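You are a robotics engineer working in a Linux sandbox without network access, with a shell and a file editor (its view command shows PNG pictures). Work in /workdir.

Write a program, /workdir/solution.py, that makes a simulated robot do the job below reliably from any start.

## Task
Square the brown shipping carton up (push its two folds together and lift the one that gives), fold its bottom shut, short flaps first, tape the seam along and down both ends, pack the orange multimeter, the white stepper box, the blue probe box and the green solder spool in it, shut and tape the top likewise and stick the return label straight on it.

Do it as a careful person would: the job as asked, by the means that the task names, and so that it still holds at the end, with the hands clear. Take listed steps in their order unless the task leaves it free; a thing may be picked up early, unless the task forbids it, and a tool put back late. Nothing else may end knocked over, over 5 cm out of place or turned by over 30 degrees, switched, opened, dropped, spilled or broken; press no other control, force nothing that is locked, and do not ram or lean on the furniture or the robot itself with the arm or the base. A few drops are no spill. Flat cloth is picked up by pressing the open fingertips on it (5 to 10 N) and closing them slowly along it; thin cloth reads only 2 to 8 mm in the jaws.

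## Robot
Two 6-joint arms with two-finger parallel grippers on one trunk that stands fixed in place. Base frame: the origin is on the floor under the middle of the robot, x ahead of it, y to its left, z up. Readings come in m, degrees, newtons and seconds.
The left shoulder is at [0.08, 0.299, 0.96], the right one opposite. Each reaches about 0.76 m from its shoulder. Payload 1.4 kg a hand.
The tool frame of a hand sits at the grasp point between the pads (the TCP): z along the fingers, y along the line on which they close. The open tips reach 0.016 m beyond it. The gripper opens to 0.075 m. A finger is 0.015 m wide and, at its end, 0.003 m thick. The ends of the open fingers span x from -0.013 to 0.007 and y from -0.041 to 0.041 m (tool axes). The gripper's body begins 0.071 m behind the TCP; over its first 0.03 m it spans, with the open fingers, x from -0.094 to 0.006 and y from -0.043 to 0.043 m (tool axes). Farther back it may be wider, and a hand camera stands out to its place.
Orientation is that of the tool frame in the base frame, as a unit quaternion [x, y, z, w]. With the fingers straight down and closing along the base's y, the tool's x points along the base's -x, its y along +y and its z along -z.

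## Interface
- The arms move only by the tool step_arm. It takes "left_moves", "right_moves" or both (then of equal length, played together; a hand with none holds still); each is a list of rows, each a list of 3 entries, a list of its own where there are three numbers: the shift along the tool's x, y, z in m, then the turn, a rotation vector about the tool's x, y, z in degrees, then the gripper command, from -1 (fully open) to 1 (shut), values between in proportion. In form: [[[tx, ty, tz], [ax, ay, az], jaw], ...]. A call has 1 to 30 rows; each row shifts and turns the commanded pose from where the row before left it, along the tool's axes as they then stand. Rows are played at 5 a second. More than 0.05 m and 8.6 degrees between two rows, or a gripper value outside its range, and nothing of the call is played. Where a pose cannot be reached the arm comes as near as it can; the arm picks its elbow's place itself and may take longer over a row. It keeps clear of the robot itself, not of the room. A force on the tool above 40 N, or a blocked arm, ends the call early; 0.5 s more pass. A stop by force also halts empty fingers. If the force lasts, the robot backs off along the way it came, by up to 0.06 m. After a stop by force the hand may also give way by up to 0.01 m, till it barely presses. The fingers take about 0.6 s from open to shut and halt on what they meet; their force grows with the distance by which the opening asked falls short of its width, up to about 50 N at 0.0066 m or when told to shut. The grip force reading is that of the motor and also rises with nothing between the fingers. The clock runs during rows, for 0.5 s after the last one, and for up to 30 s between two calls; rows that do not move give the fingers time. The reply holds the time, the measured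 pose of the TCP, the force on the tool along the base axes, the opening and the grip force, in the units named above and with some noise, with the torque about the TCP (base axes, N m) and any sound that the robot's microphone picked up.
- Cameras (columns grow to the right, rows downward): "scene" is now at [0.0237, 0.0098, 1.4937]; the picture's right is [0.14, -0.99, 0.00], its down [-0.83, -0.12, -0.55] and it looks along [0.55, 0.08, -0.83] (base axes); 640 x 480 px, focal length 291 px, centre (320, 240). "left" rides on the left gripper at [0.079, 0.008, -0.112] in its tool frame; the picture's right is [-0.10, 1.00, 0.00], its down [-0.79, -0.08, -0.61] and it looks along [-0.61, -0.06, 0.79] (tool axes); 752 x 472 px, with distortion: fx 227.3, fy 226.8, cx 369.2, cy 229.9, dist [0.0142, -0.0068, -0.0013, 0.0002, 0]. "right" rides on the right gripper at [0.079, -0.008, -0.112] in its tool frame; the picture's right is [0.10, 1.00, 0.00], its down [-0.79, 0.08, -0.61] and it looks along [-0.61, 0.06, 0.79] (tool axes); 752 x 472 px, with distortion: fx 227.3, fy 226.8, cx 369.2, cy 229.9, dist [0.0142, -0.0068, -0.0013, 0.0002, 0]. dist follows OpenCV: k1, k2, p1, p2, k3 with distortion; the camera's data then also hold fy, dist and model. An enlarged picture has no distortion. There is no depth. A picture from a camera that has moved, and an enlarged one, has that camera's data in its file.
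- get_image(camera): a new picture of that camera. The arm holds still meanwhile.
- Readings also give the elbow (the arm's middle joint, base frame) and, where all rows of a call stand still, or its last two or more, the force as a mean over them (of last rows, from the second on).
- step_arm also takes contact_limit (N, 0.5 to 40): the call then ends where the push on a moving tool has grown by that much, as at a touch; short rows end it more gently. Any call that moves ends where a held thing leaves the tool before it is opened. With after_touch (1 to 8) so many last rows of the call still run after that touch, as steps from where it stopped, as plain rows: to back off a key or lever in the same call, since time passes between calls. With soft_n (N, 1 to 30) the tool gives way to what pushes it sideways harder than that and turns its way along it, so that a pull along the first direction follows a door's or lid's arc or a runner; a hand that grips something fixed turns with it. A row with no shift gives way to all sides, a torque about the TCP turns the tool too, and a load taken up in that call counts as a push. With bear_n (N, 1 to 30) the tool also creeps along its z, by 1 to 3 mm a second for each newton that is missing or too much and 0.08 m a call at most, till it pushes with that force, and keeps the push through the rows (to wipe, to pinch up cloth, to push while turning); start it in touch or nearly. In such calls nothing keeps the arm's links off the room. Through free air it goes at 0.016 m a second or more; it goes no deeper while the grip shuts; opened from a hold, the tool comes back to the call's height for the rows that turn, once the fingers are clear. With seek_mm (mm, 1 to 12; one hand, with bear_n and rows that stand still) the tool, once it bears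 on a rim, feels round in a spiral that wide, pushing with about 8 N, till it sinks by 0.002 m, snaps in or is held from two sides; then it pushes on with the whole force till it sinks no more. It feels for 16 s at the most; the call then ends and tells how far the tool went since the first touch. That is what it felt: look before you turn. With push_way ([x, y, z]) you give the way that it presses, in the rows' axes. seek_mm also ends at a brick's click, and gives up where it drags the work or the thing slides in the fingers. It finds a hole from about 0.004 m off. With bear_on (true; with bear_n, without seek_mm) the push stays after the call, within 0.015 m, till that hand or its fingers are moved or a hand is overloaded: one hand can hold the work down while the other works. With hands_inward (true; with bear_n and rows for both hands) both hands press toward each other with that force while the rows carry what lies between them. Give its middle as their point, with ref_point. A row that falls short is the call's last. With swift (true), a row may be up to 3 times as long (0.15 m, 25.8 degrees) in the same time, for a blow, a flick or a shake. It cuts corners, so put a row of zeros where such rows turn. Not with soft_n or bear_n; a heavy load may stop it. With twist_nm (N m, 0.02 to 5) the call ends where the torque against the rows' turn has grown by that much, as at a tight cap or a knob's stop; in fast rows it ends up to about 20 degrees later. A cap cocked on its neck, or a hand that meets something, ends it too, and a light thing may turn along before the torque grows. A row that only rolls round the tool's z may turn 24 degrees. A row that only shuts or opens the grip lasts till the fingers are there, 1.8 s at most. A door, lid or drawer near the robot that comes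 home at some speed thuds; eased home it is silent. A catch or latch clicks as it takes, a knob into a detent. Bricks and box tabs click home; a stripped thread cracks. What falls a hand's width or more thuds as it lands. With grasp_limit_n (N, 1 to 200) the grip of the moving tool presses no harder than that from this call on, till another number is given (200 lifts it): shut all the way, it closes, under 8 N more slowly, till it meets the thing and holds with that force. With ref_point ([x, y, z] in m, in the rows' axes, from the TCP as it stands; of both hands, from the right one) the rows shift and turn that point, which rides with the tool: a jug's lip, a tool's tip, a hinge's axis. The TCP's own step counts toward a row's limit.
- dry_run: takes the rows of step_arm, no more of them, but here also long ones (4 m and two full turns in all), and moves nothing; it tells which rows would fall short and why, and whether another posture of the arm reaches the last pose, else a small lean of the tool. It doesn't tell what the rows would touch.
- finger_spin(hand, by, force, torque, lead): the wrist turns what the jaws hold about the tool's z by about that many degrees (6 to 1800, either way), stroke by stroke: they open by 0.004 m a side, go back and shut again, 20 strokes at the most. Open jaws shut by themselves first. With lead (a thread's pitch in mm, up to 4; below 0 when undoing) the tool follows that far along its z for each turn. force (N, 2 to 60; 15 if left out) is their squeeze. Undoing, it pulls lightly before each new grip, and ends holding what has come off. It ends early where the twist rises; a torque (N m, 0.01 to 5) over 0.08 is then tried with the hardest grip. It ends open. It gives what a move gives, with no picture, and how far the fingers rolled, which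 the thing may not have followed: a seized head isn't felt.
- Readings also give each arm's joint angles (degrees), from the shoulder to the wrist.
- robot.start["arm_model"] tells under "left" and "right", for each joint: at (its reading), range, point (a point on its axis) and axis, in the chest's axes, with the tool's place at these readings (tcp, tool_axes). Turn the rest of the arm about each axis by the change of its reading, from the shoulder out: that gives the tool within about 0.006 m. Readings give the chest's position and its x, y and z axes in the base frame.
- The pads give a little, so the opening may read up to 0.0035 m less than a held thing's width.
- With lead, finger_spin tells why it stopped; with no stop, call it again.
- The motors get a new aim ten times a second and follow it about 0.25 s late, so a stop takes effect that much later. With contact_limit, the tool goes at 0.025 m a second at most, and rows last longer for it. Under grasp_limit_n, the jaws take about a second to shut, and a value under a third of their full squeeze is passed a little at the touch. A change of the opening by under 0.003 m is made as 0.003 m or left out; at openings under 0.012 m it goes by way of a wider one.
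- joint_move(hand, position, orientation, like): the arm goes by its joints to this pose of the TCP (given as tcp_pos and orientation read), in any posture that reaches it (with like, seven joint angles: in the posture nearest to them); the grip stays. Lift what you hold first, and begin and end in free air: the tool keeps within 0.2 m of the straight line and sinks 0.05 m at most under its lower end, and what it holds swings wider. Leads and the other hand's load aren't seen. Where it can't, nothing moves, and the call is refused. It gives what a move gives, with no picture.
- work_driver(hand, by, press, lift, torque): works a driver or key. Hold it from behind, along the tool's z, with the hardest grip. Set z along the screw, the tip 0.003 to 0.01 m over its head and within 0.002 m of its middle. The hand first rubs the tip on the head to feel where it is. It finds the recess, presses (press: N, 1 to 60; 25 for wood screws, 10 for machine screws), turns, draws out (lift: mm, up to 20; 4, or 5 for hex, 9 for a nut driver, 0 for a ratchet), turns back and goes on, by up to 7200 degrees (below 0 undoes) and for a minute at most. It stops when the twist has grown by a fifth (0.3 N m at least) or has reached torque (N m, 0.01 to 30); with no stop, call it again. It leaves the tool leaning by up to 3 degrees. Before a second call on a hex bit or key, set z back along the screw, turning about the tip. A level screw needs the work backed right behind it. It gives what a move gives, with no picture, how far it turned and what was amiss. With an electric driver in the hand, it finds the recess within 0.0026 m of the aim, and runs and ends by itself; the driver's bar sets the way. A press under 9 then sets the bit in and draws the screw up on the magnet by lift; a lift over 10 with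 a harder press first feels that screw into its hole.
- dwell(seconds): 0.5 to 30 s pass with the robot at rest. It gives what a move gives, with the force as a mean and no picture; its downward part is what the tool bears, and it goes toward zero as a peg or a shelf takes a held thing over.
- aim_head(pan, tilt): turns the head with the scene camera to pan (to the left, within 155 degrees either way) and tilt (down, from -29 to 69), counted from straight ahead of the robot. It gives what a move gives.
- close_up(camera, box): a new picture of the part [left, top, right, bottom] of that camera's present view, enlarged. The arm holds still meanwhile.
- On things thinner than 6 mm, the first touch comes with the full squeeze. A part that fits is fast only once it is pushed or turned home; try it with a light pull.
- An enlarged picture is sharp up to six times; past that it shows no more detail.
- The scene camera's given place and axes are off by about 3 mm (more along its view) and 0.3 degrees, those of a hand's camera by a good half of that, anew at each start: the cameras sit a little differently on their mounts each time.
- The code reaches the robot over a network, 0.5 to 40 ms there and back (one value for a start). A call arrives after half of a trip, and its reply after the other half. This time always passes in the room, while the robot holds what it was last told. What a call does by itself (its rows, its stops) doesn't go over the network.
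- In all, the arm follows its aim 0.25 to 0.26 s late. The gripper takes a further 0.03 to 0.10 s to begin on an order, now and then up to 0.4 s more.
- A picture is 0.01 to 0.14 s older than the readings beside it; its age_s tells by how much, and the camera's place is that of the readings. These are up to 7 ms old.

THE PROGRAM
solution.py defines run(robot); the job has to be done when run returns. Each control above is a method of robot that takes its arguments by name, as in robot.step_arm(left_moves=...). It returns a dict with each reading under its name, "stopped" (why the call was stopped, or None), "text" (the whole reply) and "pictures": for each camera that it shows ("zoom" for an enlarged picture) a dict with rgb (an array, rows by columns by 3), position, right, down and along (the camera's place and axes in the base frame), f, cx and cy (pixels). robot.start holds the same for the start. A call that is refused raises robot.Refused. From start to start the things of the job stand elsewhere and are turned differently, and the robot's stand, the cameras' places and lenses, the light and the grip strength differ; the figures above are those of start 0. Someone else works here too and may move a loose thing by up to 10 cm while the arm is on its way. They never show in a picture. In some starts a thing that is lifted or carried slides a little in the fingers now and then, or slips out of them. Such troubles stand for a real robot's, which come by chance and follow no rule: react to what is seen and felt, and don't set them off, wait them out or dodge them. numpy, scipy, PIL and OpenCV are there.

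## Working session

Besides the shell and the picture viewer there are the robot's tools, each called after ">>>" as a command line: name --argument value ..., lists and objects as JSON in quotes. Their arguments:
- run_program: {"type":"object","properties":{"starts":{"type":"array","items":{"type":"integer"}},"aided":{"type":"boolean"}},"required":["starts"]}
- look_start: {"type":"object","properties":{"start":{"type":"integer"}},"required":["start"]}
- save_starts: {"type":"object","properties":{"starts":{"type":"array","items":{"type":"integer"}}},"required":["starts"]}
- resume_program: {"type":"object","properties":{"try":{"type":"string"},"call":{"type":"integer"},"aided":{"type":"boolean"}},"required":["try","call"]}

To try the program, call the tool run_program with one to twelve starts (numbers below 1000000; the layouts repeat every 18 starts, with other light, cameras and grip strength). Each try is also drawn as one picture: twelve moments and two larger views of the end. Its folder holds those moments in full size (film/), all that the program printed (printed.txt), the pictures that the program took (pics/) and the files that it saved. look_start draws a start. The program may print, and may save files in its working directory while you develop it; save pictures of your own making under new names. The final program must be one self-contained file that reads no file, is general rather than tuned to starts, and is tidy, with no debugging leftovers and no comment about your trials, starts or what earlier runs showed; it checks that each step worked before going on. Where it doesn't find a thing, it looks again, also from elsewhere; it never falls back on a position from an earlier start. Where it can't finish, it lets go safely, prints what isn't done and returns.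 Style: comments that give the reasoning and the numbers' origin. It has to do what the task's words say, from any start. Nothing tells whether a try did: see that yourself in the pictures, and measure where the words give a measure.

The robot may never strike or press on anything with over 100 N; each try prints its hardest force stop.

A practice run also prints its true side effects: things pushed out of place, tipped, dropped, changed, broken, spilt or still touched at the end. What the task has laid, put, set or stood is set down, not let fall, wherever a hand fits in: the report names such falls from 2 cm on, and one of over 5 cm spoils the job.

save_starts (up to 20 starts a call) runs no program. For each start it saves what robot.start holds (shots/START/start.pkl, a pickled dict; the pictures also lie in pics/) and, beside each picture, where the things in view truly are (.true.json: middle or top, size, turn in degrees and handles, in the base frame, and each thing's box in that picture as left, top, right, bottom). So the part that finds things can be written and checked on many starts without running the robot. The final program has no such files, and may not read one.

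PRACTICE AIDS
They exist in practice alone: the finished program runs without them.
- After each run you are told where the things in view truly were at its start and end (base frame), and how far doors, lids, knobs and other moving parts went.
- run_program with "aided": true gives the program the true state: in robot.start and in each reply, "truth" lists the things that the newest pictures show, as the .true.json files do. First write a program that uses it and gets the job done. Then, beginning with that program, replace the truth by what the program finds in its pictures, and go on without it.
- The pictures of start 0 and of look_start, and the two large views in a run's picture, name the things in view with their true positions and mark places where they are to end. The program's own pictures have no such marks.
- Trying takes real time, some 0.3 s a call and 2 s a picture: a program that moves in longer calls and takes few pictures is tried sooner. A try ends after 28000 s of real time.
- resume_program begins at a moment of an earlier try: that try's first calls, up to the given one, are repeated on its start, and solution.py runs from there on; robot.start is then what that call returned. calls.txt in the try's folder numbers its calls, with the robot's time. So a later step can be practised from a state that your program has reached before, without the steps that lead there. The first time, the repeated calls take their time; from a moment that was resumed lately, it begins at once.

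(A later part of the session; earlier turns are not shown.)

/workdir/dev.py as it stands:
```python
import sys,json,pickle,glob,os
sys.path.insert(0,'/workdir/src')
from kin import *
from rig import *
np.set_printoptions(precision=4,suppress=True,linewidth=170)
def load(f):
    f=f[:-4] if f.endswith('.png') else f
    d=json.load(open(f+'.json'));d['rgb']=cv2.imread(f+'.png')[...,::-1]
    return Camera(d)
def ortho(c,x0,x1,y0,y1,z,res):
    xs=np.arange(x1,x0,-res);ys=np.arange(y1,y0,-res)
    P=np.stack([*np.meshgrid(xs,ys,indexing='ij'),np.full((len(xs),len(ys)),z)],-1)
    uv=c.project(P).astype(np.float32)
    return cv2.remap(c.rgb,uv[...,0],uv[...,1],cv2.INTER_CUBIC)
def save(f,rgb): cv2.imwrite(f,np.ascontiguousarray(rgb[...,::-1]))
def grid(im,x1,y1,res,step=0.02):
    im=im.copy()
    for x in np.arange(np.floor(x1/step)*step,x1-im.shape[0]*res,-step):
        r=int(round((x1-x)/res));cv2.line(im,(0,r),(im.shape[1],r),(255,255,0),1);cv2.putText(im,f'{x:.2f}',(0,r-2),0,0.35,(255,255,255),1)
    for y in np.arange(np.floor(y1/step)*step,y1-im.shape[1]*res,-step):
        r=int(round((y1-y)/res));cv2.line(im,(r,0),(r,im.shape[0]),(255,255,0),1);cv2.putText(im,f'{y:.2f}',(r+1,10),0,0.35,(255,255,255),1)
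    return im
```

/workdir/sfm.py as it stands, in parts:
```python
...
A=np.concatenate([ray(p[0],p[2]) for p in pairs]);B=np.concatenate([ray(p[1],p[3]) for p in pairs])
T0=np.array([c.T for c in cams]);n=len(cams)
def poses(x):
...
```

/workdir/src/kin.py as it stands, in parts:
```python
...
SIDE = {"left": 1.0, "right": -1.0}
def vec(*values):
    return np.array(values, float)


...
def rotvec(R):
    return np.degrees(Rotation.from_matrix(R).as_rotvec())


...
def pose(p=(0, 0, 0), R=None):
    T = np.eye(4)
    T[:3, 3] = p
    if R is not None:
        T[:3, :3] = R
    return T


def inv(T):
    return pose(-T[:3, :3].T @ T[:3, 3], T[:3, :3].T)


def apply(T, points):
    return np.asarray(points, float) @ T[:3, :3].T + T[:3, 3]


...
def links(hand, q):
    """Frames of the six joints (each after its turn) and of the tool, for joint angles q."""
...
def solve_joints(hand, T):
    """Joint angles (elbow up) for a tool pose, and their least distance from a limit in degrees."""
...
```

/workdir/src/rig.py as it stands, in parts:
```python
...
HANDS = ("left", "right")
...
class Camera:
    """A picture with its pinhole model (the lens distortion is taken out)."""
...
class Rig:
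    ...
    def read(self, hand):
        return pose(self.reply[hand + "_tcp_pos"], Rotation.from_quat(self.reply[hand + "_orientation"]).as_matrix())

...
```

```bash
cd /workdir; (python3 sfm.py 007_start11 > /dev/null &) ; python3 -c "
from dev import *
S=pickle.load(open('runs/007_start0/sfm.pkl','rb'))
for d in S[::2]:
    Rw=rotvec(d['true'][:3,:3]@d['read'][:3,:3].T);Rt=d['read'][:3,:3].T@Rw
    print(d['h'][0],d['read'][:3,3].round(2),'dp',((d['true'][:3,3]-d['read'][:3,3])*1000).round(0),'Rw',Rw.round(1),'Rt',Rt.round(1),'lag',(solve_joints(d['h'],d['aim'])[0]-solve_joints(d['h'],d['read'])[0]).round(1))
"
```

```text
l [0.4  0.37 0.9 ] dp [  9. -12.  14.] Rw [-2.2  2.8 -0.6] Rt [ 2.   1.1 -2.8] lag [-0.3  0.8 -0.8  1.6 -1.  -0.8]
l [0.31 0.03 1.  ] dp [ 8. 18.  3.] Rw [ 4.7  2.9 -1.4] Rt [2.8 4.1 2.6] lag [-0.1 -1.1 -0.9 -0.9  0.8  0.6]
l [0.31 0.22 1.01] dp [ 3. -4. -2.] Rw [ 0.   4.1 -0.5] Rt [ 0.4  3.4 -2.4] lag [-0.1 -0.7 -0.2 -1.2 -1.1  0.6]
l [ 0.28 -0.    0.93] dp [ 3. 18. 19.] Rw [ 5.   4.8 -1.5] Rt [-1.5  6.5  2.3] lag [-0.2  0.9 -1.4  1.5  1.1  0.6]
l [0.4  0.29 0.93] dp [ 6. -7.  6.] Rw [-1.5  3.9 -0.5] Rt [-1.3  2.7 -2.9] lag [ 0.3 -0.6  0.8 -1.4  1.1 -0.6]
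l [0.31 0.1  0.92] dp [12. 15. -8.] Rw [ 4.9  2.5 -0.9] Rt [3.6 3.  3. ] lag [ 0.4 -0.8  0.7 -1.5  1.   0.6]
l [0.47 0.13 0.92] dp [5. 3. 2.] Rw [ 1.   4.1 -0.1] Rt [-1.7  2.4 -3. ] lag [ 0.3  1.3 -0.8 -2.  -1.  -0.4]
l [ 0.26 -0.01  0.99] dp [ 15.  21. -14.] Rw [ 5.4  0.2 -1.2] Rt [1.5 3.8 3.7] lag [ 0.  -0.9  0.8 -1.4  1.   0.6]
l [ 0.26 -0.01  0.91] dp [17. 20.  1.] Rw [ 5.9  0.6 -1.3] Rt [0.  3.4 5. ] lag [-0.3  0.1 -1.1  1.4  1.  -0.7]
l [0.38 0.24 0.91] dp [11. -4. 13.] Rw [-1.   3.2 -0.4] Rt [-0.4  1.8 -2.8] lag [ 0.3  1.2 -1.2  1.7 -0.9 -0.9]
l [0.29 0.09 0.94] dp [ 11.  11. -12.] Rw [ 4.2  3.6 -0.6] Rt [-5.  -1.3  2.3] lag [ 0.1 -0.9  0.8 -1.3  0.7 -0.3]
l [0.34 0.18 0.98] dp [ 2.  3. -3.] Rw [ 1.8  4.1 -0.9] Rt [ 0.7  4.5 -0.7] lag [-0.1  0.3  0.7  1.5 -0.9  0.7]
r [0.27 0.07 0.93] dp [4. 3. 7.] Rw [-2.3 -2.1  0.6] Rt [ 0.1  1.9 -2.6] lag [-0.1  1.1  0.9 -1.5 -0.4  0.6]
r [ 0.3  -0.03  0.96] dp [5. 2. 7.] Rw [-2.6 -0.8  1.4] Rt [ 1.5 -0.7 -2.6] lag [ 0.   0.8 -0.6 -1.2  1.1 -0.8]
r [ 0.3  -0.14  0.94] dp [5. 6. 9.] Rw [-2.5 -0.7  0.7] Rt [-0.3  1.6 -2.2] lag [ 0.4 -0.7  0.8 -1.3  0.6  0.7]
r [ 0.46 -0.32  0.94] dp [ 4. 12.  2.] Rw [-1.2 -0.3  2. ] Rt [ 1.8  0.5 -1.4] lag [ 0.5  1.3 -1.3  1.6 -0.9 -0.9]
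r [ 0.39 -0.22  0.95] dp [4. 9. 9.] Rw [-2.   0.3  0.7] Rt [ 0.2  1.6 -1.4] lag [-0.2  0.2  1.1 -1.5 -1.  -0.7]
r [ 0.28 -0.    1.05] dp [4. 3. 5.] Rw [-2.4 -1.7  1.1] Rt [ 0.5  1.4 -2.7] lag [-0.  -1.   0.9 -1.4  0.8  0.7]
r [ 0.33 -0.09  0.97] dp [5. 5. 7.] Rw [-2.2 -0.4  2.1] Rt [ 1.7  0.1 -2.5] lag [-0.4 -0.8  1.   1.3  0.7  0.6]
r [ 0.46 -0.18  0.95] dp [2. 8. 8.] Rw [-1.8 -0.2  0.6] Rt [-0.3  1.6 -0.9] lag [ 0.3  1.3 -1.4  1.4 -0.9 -0.8]
r [ 0.31 -0.18  1.01] dp [4. 7. 6.] Rw [-1.9 -0.5  0.2] Rt [-0.1  1.5 -1.3] lag [ 0.3 -0.3  0.9 -1.5  0.7  0.5]
r [ 0.36 -0.07  1.  ] dp [2. 4. 3.] Rw [-2.3 -1.1  1. ] Rt [ 2.   0.2 -1.9] lag [ 0.1  1.1 -1.4  1.6 -0.6  0.8]
r [ 0.37 -0.24  0.93] dp [ 2. 11.  9.] Rw [-1.6 -0.   1.2] Rt [-1.3  1.1 -1.1] lag [-0.2  0.6 -1.   1.  -0.8 -0.8]
r [ 0.3  -0.31  0.93] dp [ 2. 11.  9.] Rw [-1.3  0.6  0.8] Rt [-0.8  1.2 -0.8] lag [ 0.4 -0.7  0.9 -1.2 -1.  -1.2]
```

```bash
cd /workdir; sleep 120; cat > fitm.py <<'E'
from dev import *
def jac(h,q):
    F=links(h,q);p=F[-1][:3,3];s=SIDE[h]
    ax=[F[0][:3,:3]@vec(0,0,-s),F[1][:3,1],F[2][:3,1],F[3][:3,1],F[4][:3,2]*s,F[5][:3,0]*-s]
    return np.array([np.r_[np.cross(a,p-f[:3,3]),a] for a,f in zip(ax,F)]).T
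for run in sys.argv[1:]:
  S=pickle.load(open(f'runs/{run}/sfm.pkl','rb'))
  for h in HANDS:
    s=[d for d in S if d['h']==h]
    E=np.array([np.r_[(d['true'][:3,3]-d['read'][:3,3])*1000,rotvec(d['true'][:3,:3]@d['read'][:3,:3].T)] for d in s])
    P=np.array([d['read'][:3,3] for d in s]);Q=np.array([d['q'] for d in s]);Z=np.array([d['read'][:3,2] for d in s]);X=np.array([d['read'][:3,0] for d in s])
    W=np.array([apply(d['read'],(-0.044,0,-0.166)) for d in s])
    one=np.ones((len(s),1))
    print(run,h,'raw std',E.std(0).round(1))
    for name,A in (('pos',np.c_[one,P]),('wrist',np.c_[one,W]),('q',np.c_[one,Q]),('pos+z',np.c_[one,P,Z]),('pos+z+x',np.c_[one,P,Z,X]),('q1',np.c_[one,np.cos(np.radians(Q[:,0])),np.sin(np.radians(Q[:,0]))])):
        c=np.linalg.lstsq(A,E,rcond=None)[0];r=E-A@c
        print('   ',name,np.sqrt((r**2).sum(0)/(len(s)-A.shape[1])).round(2))
E
python3 fitm.py 007_start0 007_start11
```

```text
007_start0 left raw std [4.3 9.5 9.2 2.4 1.1 0.4]
    pos [3.49 3.45 9.15 0.91 1.17 0.33]
    wrist [2.86 2.22 8.69 0.52 1.13 0.24]
    q [3.07 1.09 6.29 0.19 0.83 0.22]
    pos+z [3.36 2.19 7.26 0.55 1.27 0.23]
    pos+z+x [1.8  1.79 6.44 0.46 0.76 0.2 ]
    q1 [3.28 1.36 8.08 0.2  0.74 0.26]
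007_start0 right raw std [1.5 3.3 2.5 0.5 0.8 0.5]
    pos [1.42 1.74 2.44 0.26 0.4  0.53]
    wrist [1.41 1.67 2.41 0.2  0.44 0.52]
    q [1.27 1.05 1.73 0.17 0.32 0.25]
    pos+z [1.31 1.29 2.39 0.19 0.3  0.37]
    pos+z+x [1.35 1.17 1.34 0.19 0.19 0.31]
    q1 [1.4  1.59 2.57 0.14 0.44 0.56]
007_start11 left raw std [1.6 2.  4.4 0.8 1.7 0.9]
    pos [1.24 1.19 3.84 0.53 1.34 0.74]
    wrist [1.24 1.25 3.82 0.37 0.95 0.72]
    q [0.81 0.62 4.02 0.38 0.68 0.28]
    pos+z [1.27 0.91 3.9  0.16 0.65 0.47]
    pos+z+x [0.95 0.78 3.73 0.14 0.6  0.4 ]
    q1 [1.22 1.37 4.19 0.61 0.92 0.52]
007_start11 right raw std [2.1 2.7 3.7 0.4 1.1 0.5]
    pos [1.92 2.3  3.22 0.33 0.5  0.54]
    wrist [1.93 2.33 3.24 0.26 0.41 0.55]
    q [1.94 1.23 2.54 0.31 0.26 0.19]
    pos+z [1.85 1.91 3.28 0.23 0.36 0.39]
    pos+z+x [1.64 1.5  1.86 0.23 0.3  0.36]
    q1 [1.91 2.05 3.76 0.25 0.31 0.51]
```

```bash
cd /workdir; cat > fitm2.py <<'E'
from dev import *
def jac(h,q):
    F=links(h,q);p=F[-1][:3,3];s=SIDE[h]
    ax=[F[0][:3,:3]@vec(0,0,-s),F[1][:3,1],F[2][:3,1],F[3][:3,1],F[4][:3,2]*s,F[5][:3,0]*-s]
    return np.array([np.r_[np.cross(a,p-f[:3,3]),a] for a,f in zip(ax,F)]).T,F,ax
def grav(h,q):
    J,F,ax=jac(h,q)
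    coms=[(1,apply(F[1],(0,0,0.13)),1.2),(2,apply(F[2],(0.12,0,0.05)),0.9),(3,apply(F[3],(0.05,0,0.03)),0.45),(4,apply(F[4],(0.02,0,0)),0.4),(5,apply(F[5],(0.08,0,0)),0.6)]
    return np.array([sum(ax[j]@np.cross(c-F[j][:3,3],vec(0,0,-9.81*m)) for k,c,m in coms if k>=j) for j in range(6)])
U=np.r_[[1000]*3,[180/np.pi]*3]
def feats(d):
    h=d['h'];q=d['q'];J,F,ax=jac(h,q);J=J*U[:,None]*np.pi/180;p=F[-1][:3,3];R=F[-1][:3,:3]
    lag=solve_joints(h,d['aim'])[0]-solve_joints(h,d['read'])[0]
    o={}
    o['off']=J
    o['bt']=np.eye(6)[:,:3]
    o['br']=np.array([np.r_[np.cross(a,p-vec(0.06,SIDE[h]*.3,0.96)),a] for a in np.eye(3)]).T*U[:,None]*np.pi/180
    o['mt']=np.r_[R,np.zeros((3,3))]
    o['g']=(J*grav(h,q))[:,1:5]
    o['sg']=(J*np.tanh(grav(h,q)/0.1))[:,3:5]
    o['lag']=J*lag
    o['gain']=J*(q-vec(20,10,110,40,90,0))/57
    o['sin']=np.c_[J*np.sin(np.radians(q)),J*np.cos(np.radians(q))]
    return o
if __name__=='__main__':
 for run in sys.argv[1:]:
  S=pickle.load(open(f'runs/{run}/sfm.pkl','rb'))
  for h in HANDS:
    s=[d for d in S if d['h']==h]
    E=np.array([np.r_[(d['true'][:3,3]-d['read'][:3,3])*1000,rotvec(d['true'][:3,:3]@d['read'][:3,:3].T)] for d in s])
    Fs=[feats(d) for d in s];w=np.tile([1,1,1,4,4,4],len(s))
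    print(run,h)
    for names in (['off'],['off','bt'],['off','bt','lag'],['off','bt','lag','g'],['off','bt','lag','g','mt'],['off','bt','lag','g','mt','br'],['off','bt','lag','g','mt','gain']):
        A=np.vstack([np.hstack([f[n] for n in names]) for f in Fs])
        c=np.linalg.lstsq(A*w[:,None],E.ravel()*w,rcond=None)[0];r=(E.ravel()-A@c).reshape(-1,6)
        print('   ',names,r.std(0).round(2))
        if names[-1]=='mt':
            k=0
            for n in names: m=Fs[0][n].shape[1];print('        ',n,c[k:k+m].round(2));k+=m
E
python3 fitm2.py 007_start0 007_start11
```

```text
007_start0 left
    ['off'] [2.74 8.29 7.61 0.26 0.77 0.23]
    ['off', 'bt'] [1.94 1.72 5.9  0.14 0.72 0.26]
    ['off', 'bt', 'lag'] [1.88 1.7  5.79 0.18 0.71 0.18]
    ['off', 'bt', 'lag', 'g'] [1.9  1.45 5.55 0.2  0.74 0.17]
    ['off', 'bt', 'lag', 'g', 'mt'] [2.   1.39 5.1  0.2  0.72 0.16]
         off [ 0.01 -1.37  0.94  4.61 -0.01 -1.23]
         bt [21.22  1.35  6.42]
         lag [-0.52 -0.28  0.1   0.02 -0.15  0.01]
         g [ 0.14 -0.08  0.69  0.33]
         mt [-0.35 -2.78  1.92]
    ['off', 'bt', 'lag', 'g', 'mt', 'br'] [2.08 1.4  5.   0.21 0.72 0.15]
    ['off', 'bt', 'lag', 'g', 'mt', 'gain'] [1.87 0.9  5.06 0.23 0.7  0.14]
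007_start0 right
    ['off'] [3.11 5.16 2.51 0.29 0.29 0.24]
    ['off', 'bt'] [1.51 1.53 2.12 0.17 0.24 0.21]
    ['off', 'bt', 'lag'] [1.43 1.51 2.08 0.18 0.23 0.19]
    ['off', 'bt', 'lag', 'g'] [1.37 1.44 1.72 0.15 0.26 0.2 ]
    ['off', 'bt', 'lag', 'g', 'mt'] [1.19 0.93 1.47 0.16 0.25 0.17]
         off [ 0.67 -0.64 -0.06  0.16  1.61 -1.62]
         bt [ 6.83  7.03 12.87]
         lag [-0.34 -0.13 -0.05 -0.05 -0.05 -0.12]
         g [ 0.1   0.18  0.21 -0.4 ]
         mt [-2.06  0.8   1.04]
    ['off', 'bt', 'lag', 'g', 'mt', 'br'] [1.11 0.92 1.29 0.12 0.25 0.12]
    ['off', 'bt', 'lag', 'g', 'mt', 'gain'] [1.1  0.86 1.45 0.16 0.25 0.17]
007_start11 left
    ['off'] [1.29 2.07 4.28 0.17 0.57 0.17]
    ['off', 'bt'] [1.11 1.18 3.76 0.18 0.56 0.16]
    ['off', 'bt', 'lag'] [1.07 1.1  3.76 0.15 0.56 0.1 ]
    ['off', 'bt', 'lag', 'g'] [1.06 1.03 3.64 0.11 0.54 0.09]
    ['off', 'bt', 'lag', 'g', 'mt'] [0.77 0.89 3.58 0.12 0.55 0.09]
         off [ 0.66 -0.53 -0.32 -0.97  1.69  2.68]
         bt [-4.25 -1.49  6.94]
         lag [-0.34 -0.15 -0.02  0.08 -0.05 -0.  ]
         g [0.06 0.3  0.12 0.63]
         mt [ 0.35  1.4  -0.05]
    ['off', 'bt', 'lag', 'g', 'mt', 'br'] [0.8  0.94 3.45 0.11 0.56 0.09]
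    ['off', 'bt', 'lag', 'g', 'mt', 'gain'] [0.77 0.74 3.44 0.12 0.52 0.08]
007_start11 right
    ['off'] [2.   2.55 3.63 0.34 0.31 0.27]
    ['off', 'bt'] [2.09 1.92 3.22 0.25 0.32 0.22]
    ['off', 'bt', 'lag'] [1.93 1.94 3.18 0.26 0.3  0.24]
    ['off', 'bt', 'lag', 'g'] [1.81 1.81 2.7  0.21 0.33 0.28]
    ['off', 'bt', 'lag', 'g', 'mt'] [1.51 1.08 2.22 0.21 0.31 0.26]
         off [ 0.54 -0.41 -0.97  0.25  2.47 -0.7 ]
         bt [-3.92  4.73  4.44]
         lag [-0.56 -0.11 -0.07 -0.1  -0.12 -0.14]
         g [ 0.1   0.24  0.22 -1.  ]
         mt [-3.42 -0.38  1.47]
    ['off', 'bt', 'lag', 'g', 'mt', 'br'] [1.13 0.96 1.79 0.23 0.31 0.13]
    ['off', 'bt', 'lag', 'g', 'mt', 'gain'] [1.47 0.9  1.95 0.2  0.3  0.22]
```

```bash
cd /workdir; python3 - <<'E'
s=open('sfm.py').read()
i=s.index('T0=np.array')
open('match.py','w').write(s[:i]+"pickle.dump((I,J,A,B),open(f'runs/{run}/match.pkl','wb'))\n")
E
python3 match.py 007_start0 & python3 match.py 007_start11; wait
cat > pfit.py <<'E'
from dev import *
from fitm2 import grav
run=sys.argv[1]
D=pickle.load(open(f'runs/{run}/calib.pkl','rb'))
cams=[Camera(p) for p in D['head'][1:]]+[Camera(d['pic']) for d in D['data']]
nh=len(D['head'])-1
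I,J,A,B=pickle.load(open(f'runs/{run}/match.pkl','rb'))
data=D['data']
for k,d in enumerate(data):
    d['q']=solve_joints(d['h'],d['read'])[0] if 0 else d['q']
    d['lag']=solve_joints(d['h'],d['aim'])[0]-d['q'];d['g']=grav(d['h'],d['q'])
    d['mount']=inv(links(d['h'],d['q'])[-1])@cams[nh+k].T
PR=dict(off=[3]*6,bt=[15]*3,br=[1]*3,mt=[2]*3,mr=[0.2]*3,g=[0,.3,.3,1,1,0],lag=[0.3]*6,gain=[1]*6,sin=[1]*6,cos=[1]*6)
def model(d,p):
    q=d['q']+p.get('off',0)+p.get('g',0)*d['g']+p.get('lag',0)*np.tanh(d['lag']/0.3)+p.get('gain',0)*(d['q']-vec(20,10,110,40,90,0))/57+p.get('sin',0)*np.sin(np.radians(d['q']))+p.get('cos',0)*np.cos(np.radians(d['q']))
    T=links(d['h'],q)[-1]
    o=vec(0.06,SIDE[d['h']]*0.3,0.96)
    Rb=Rotation.from_rotvec(np.radians(p.get('br',np.zeros(3)))).as_matrix()
    return pose(o-Rb@o+p.get('bt',np.zeros(3))/1000,Rb)@T
def mount(p): return pose(p.get('mt',np.zeros(3))/1000,Rotation.from_rotvec(np.radians(p.get('mr',np.zeros(3)))).as_matrix())
def fit(names,use=None,x0=None):
    sig=np.concatenate([PR[n] for n in names]).astype(float);m=len(sig)
    sg=np.r_[sig,sig,[3e-3]*3,[np.radians(0.3)]*3]
    def unpack(x):
        x=x*sg;P={}
        for a,h in enumerate(HANDS):
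            k=a*m;P[h]={}
            for n in names: P[h][n]=x[k:k+len(PR[n])];k+=len(PR[n])
        return P,x[-6:]
    def poses(x):
        P,hd=unpack(x)
        return np.array([c.T@pose(hd[:3],Rotation.from_rotvec(hd[3:]).as_matrix()) for c in cams[:nh]]+[model(d,P[d['h']])@d['mount']@mount(P[d['h']]) for d in data])
    sel=np.ones(len(I),bool) if use is None else np.isin(I,use)&np.isin(J,use)
    i,j,a0,b0=I[sel],J[sel],A[sel],B[sel]
    def err(T):
        a=np.einsum('nij,nj->ni',T[i,:3,:3],a0);b=np.einsum('nij,nj->ni',T[j,:3,:3],b0);d=T[j,:3,3]-T[i,:3,3]
        na=np.cross(d,a);nb=np.cross(d,b)
        return (na*b).sum(1)/np.sqrt((na**2).sum(1)+(nb**2).sum(1))*227
    x=np.zeros(len(sg))
    for s in (20,8,3,1.5,1,0.7,0.7,0.7):
        e=err(poses(x));Jm=np.array([(err(poses(x+1e-3*v))-e)/1e-3 for v in np.eye(len(x))]).T
        dx=np.zeros(len(x))
        for it in range(5):
            w=1/(1+((e+Jm@dx)/s)**2)/1.5**2
            dx=-np.linalg.solve((Jm.T*w)@Jm+np.eye(len(x)),Jm.T@(w*e)+x)
        x=x+dx
    e=err(poses(x))
    return unpack(x),np.median(abs(e)),poses(x)
if __name__=='__main__':
  for names in (['off','bt','mt','mr'],['off','bt','mt','mr','lag'],['off','bt','mt','mr','lag','g'],['off','bt','mt','mr','lag','g','br'],['off','bt','mt','mr','lag','g','sin','cos']):
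    (P,hd),e,T=fit(names)
    print(names,round(e,3),'head',(hd*np.r_[[1000]*3,[57.3]*3]).round(2))
    if names[-1] in('g','cos'):
        for h in HANDS: print('   ',h,' '.join(f'{n}{v.round(2)}' for n,v in P[h].items()))
    pickle.dump(T,open(f'runs/{run}/T_{names[-1]}.pkl','wb'))
E
python3 pfit.py 007_start0 > o0.txt & python3 pfit.py 007_start11 > o1.txt; wait; cat o0.txt o1.txt
```

```text
1250 46488 8105
1204 43627 7770
['off', 'bt', 'mt', 'mr'] 0.349 head [ 0.33  0.85 -1.05 -0.21 -0.01 -0.02]
['off', 'bt', 'mt', 'mr', 'lag'] 0.269 head [ 0.31  0.82 -1.08 -0.2  -0.   -0.03]
['off', 'bt', 'mt', 'mr', 'lag', 'g'] 0.258 head [ 0.25  0.88 -0.9  -0.18 -0.01 -0.02]
    left off[-0.03 -0.22 -0.49  5.53  0.   -1.15] bt[23.37  2.62 -7.44] mt[-1.13  0.42 -1.84] mr[-0.11  0.    0.02] lag[-0.18 -0.08  0.01 -0.07 -0.05 -0.09] g[0.   0.05 0.01 0.36 0.51 0.  ]
    right off[ 0.67  0.88 -0.32  0.25  1.46 -1.54] bt[7.87 3.62 3.42] mt[-0.2   0.8  -1.79] mr[-0.08 -0.02 -0.04] lag[-0.21 -0.07 -0.04 -0.04 -0.07 -0.02] g[0.   0.01 0.07 0.15 0.05 0.  ]
['off', 'bt', 'mt', 'mr', 'lag', 'g', 'br'] 0.256 head [ 0.27  0.84 -0.96 -0.14 -0.01 -0.03]
['off', 'bt', 'mt', 'mr', 'lag', 'g', 'sin', 'cos'] 0.22 head [ 0.27  1.02 -0.67 -0.23 -0.03 -0.01]
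    left off[ 0.05 -1.34  0.62  4.95  0.21 -1.19] bt[23.28  0.55 -4.34] mt[-1.05  1.24 -1.74] mr[-0.07 -0.02  0.01] lag[-0.17 -0.06  0.   -0.09 -0.03 -0.1 ] g[ 0.    0.03  0.1  -0.21  0.66  0.  ] sin[ 0.03 -0.35 -0.41 -0.24 -0.23  0.01] cos[-0.17  0.85  0.85  0.8  -0.01  0.03]
    right off[ 0.57  0.02  0.5   0.02  1.54 -1.44] bt[7.26 6.34 6.9 ] mt[-0.64  1.22 -1.01] mr[-0.09 -0.01 -0.  ] lag[-0.2  -0.06 -0.04 -0.05 -0.08 -0.03] g[ 0.    0.03  0.09  0.32 -1.75  0.  ] sin[ 0.07  0.02 -0.01 -0.1  -0.1  -0.02] cos[ 0.03  0.2   0.03 -0.36  0.97 -0.2 ]
['off', 'bt', 'mt', 'mr'] 0.33 head [ 0.34 -0.33 -0.14 -0.24 -0.2   0.16]
['off', 'bt', 'mt', 'mr', 'lag'] 0.233 head [ 0.23 -0.36 -0.15 -0.22 -0.12  0.1 ]
['off', 'bt', 'mt', 'mr', 'lag', 'g'] 0.218 head [ 0.2  -0.27  0.09 -0.2  -0.15  0.12]
    left off[ 0.5  -0.09 -0.03 -0.39  1.71  2.44] bt[-3.95  1.13 -2.52] mt[ 0.82  0.66 -2.15] mr[0.15 0.09 0.01] lag[-0.16 -0.1  -0.03 -0.01 -0.09 -0.07] g[0.   0.06 0.05 0.41 0.58 0.  ]
    right off[ 0.49  0.93 -0.44  0.39  2.12 -0.59] bt[-2.72  3.93  0.33] mt[-1.36  0.91  0.78] mr[-0.31 -0.08 -0.03] lag[-0.23 -0.07 -0.03 -0.04 -0.12 -0.06] g[0.   0.02 0.01 0.22 0.16 0.  ]
['off', 'bt', 'mt', 'mr', 'lag', 'g', 'br'] 0.216 head [ 0.1  -0.25 -0.02 -0.04 -0.02  0.02]
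['off', 'bt', 'mt', 'mr', 'lag', 'g', 'sin', 'cos'] 0.203 head [ 0.25 -0.18  0.18 -0.21 -0.16  0.13]
    left off[ 0.57 -0.42  0.11 -0.63  1.78  2.43] bt[-3.97  0.7  -1.06] mt[ 0.7   0.92 -2.25] mr[0.15 0.1  0.02] lag[-0.16 -0.06 -0.03 -0.05 -0.08 -0.09] g[ 0.   -0.    0.15  0.17  0.34  0.  ] sin[-0.04  0.27 -0.25 -0.05 -0.08  0.08] cos[-0.05  0.61  0.33  0.22  0.13  0.04]
    right off[ 0.58  0.55  0.32  0.29  2.05 -0.59] bt[-2.36  5.5   2.01] mt[-1.62  1.13  0.97] mr[-0.3  -0.07 -0.01] lag[-0.21 -0.06 -0.03 -0.06 -0.13 -0.08] g[ 0.    0.03 -0.01  0.27 -0.48  0.  ] sin[ 0.08  0.06  0.12 -0.22  0.11 -0.02] cos[-0.17 -0.05  0.05 -0.22  0.3  -0.02]
```

```bash
cd /workdir; python3 -c "
from dev import *
from fitm2 import jac,grav
for run in ('007_start0','007_start11'):
  D=pickle.load(open(f'runs/{run}/calib.pkl','rb'))
  for h in HANDS:
    s=[d for d in D['data'] if d['h']==h]
    tau=np.array([jac(h,d['q'])[0].T@np.r_[d['f'],d['tq']] for d in s]);lag=np.array([solve_joints(h,d['aim'])[0]-solve_joints(h,d['read'])[0] for d in s]);G=np.array([grav(h,d['q']) for d in s])
    print(run,h)
    for j in range(6):
        A=np.c_[np.radians(lag[:,j]),np.ones(len(s)),G[:,j]];c=np.linalg.lstsq(A,tau[:,j],rcond=None)[0]
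        print('  ',j,c.round(2),'res',(tau[:,j]-A@c).std().round(3),'lag+',np.median(lag[lag[:,j]>0,j]).round(2),'lag-',np.median(lag[lag[:,j]<0,j]).round(2),'corr|lag|,|G|',np.polyfit(abs(G[:,j]),abs(lag[:,j]),1).round(2) if j in(1,2,3) else '', abs(lag[:,j]).std().round(2))
"
```

```text
007_start0 left
   0 [10.93  0.1   0.  ] res 1.003 lag+ 0.21 lag- -0.23 corr|lag|,|G|  0.11
   1 [ 4.97 -0.82  0.17] res 0.476 lag+ 1.12 lag- -0.78 corr|lag|,|G| [0.07 0.5 ] 0.37
   2 [-118.05   -1.04    0.19] res 0.511 lag+ 0.78 lag- -1.08 corr|lag|,|G| [-0.02  1.  ] 0.27
   3 [30.31  0.22  0.05] res 1.006 lag+ 1.42 lag- -1.36 corr|lag|,|G| [0.11 1.29] 0.22
   4 [-3.14 -0.04 -0.04] res 0.278 lag+ 1.0 lag- -0.98 corr|lag|,|G|  0.12
   5 [-10.35   0.02  -0.  ] res 0.204 lag+ 0.65 lag- -0.71 corr|lag|,|G|  0.15
007_start0 right
   0 [-23.19   0.08   0.  ] res 0.928 lag+ 0.31 lag- -0.17 corr|lag|,|G|  0.17
   1 [19.57 -0.23  0.07] res 0.747 lag+ 0.88 lag- -0.78 corr|lag|,|G| [0.08 0.46] 0.27
   2 [-115.05   -0.72    0.12] res 0.512 lag+ 0.92 lag- -1.25 corr|lag|,|G| [0.03 0.86] 0.24
   3 [32.69 -0.05  0.26] res 1.043 lag+ 1.35 lag- -1.43 corr|lag|,|G| [0.15 1.27] 0.19
   4 [-2.17  0.06  0.18] res 0.249 lag+ 0.81 lag- -0.84 corr|lag|,|G|  0.18
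   5 [-6.9  -0.09 -0.  ] res 0.181 lag+ 0.73 lag- -0.84 corr|lag|,|G|  0.23
007_start11 left
   0 [-24.57   0.01   0.  ] res 1.081 lag+ 0.31 lag- -0.19 corr|lag|,|G|  0.14
   1 [ 3.39 -0.57  0.14] res 0.465 lag+ 1.08 lag- -0.86 corr|lag|,|G| [0.07 0.58] 0.32
   2 [-117.21   -0.07   -0.01] res 0.557 lag+ 0.73 lag- -1.04 corr|lag|,|G| [-0.04  1.09] 0.31
   3 [43.26  0.18  0.25] res 0.915 lag+ 1.21 lag- -1.13 corr|lag|,|G| [0.07 1.08] 0.3
   4 [-5.55  0.04 -0.12] res 0.303 lag+ 1.27 lag- -1.16 corr|lag|,|G|  0.14
   5 [-8.91  0.03 -0.  ] res 0.19 lag+ 1.06 lag- -1.03 corr|lag|,|G|  0.15
007_start11 right
   0 [-18.66   0.08   0.  ] res 0.889 lag+ 0.21 lag- -0.16 corr|lag|,|G|  0.15
   1 [24.43 -0.1   0.04] res 0.653 lag+ 0.89 lag- -0.88 corr|lag|,|G| [0.02 0.81] 0.23
   2 [-111.66   -1.12    0.23] res 0.584 lag+ 1.02 lag- -1.13 corr|lag|,|G| [0.01 1.03] 0.19
   3 [37.32 -0.01  0.36] res 1.076 lag+ 1.12 lag- -1.49 corr|lag|,|G| [0.57 0.87] 0.29
   4 [-2.58  0.05  0.29] res 0.246 lag+ 1.12 lag- -1.2 corr|lag|,|G|  0.24
   5 [-7.55 -0.08  0.  ] res 0.175 lag+ 0.79 lag- -0.62 corr|lag|,|G|  0.21
```

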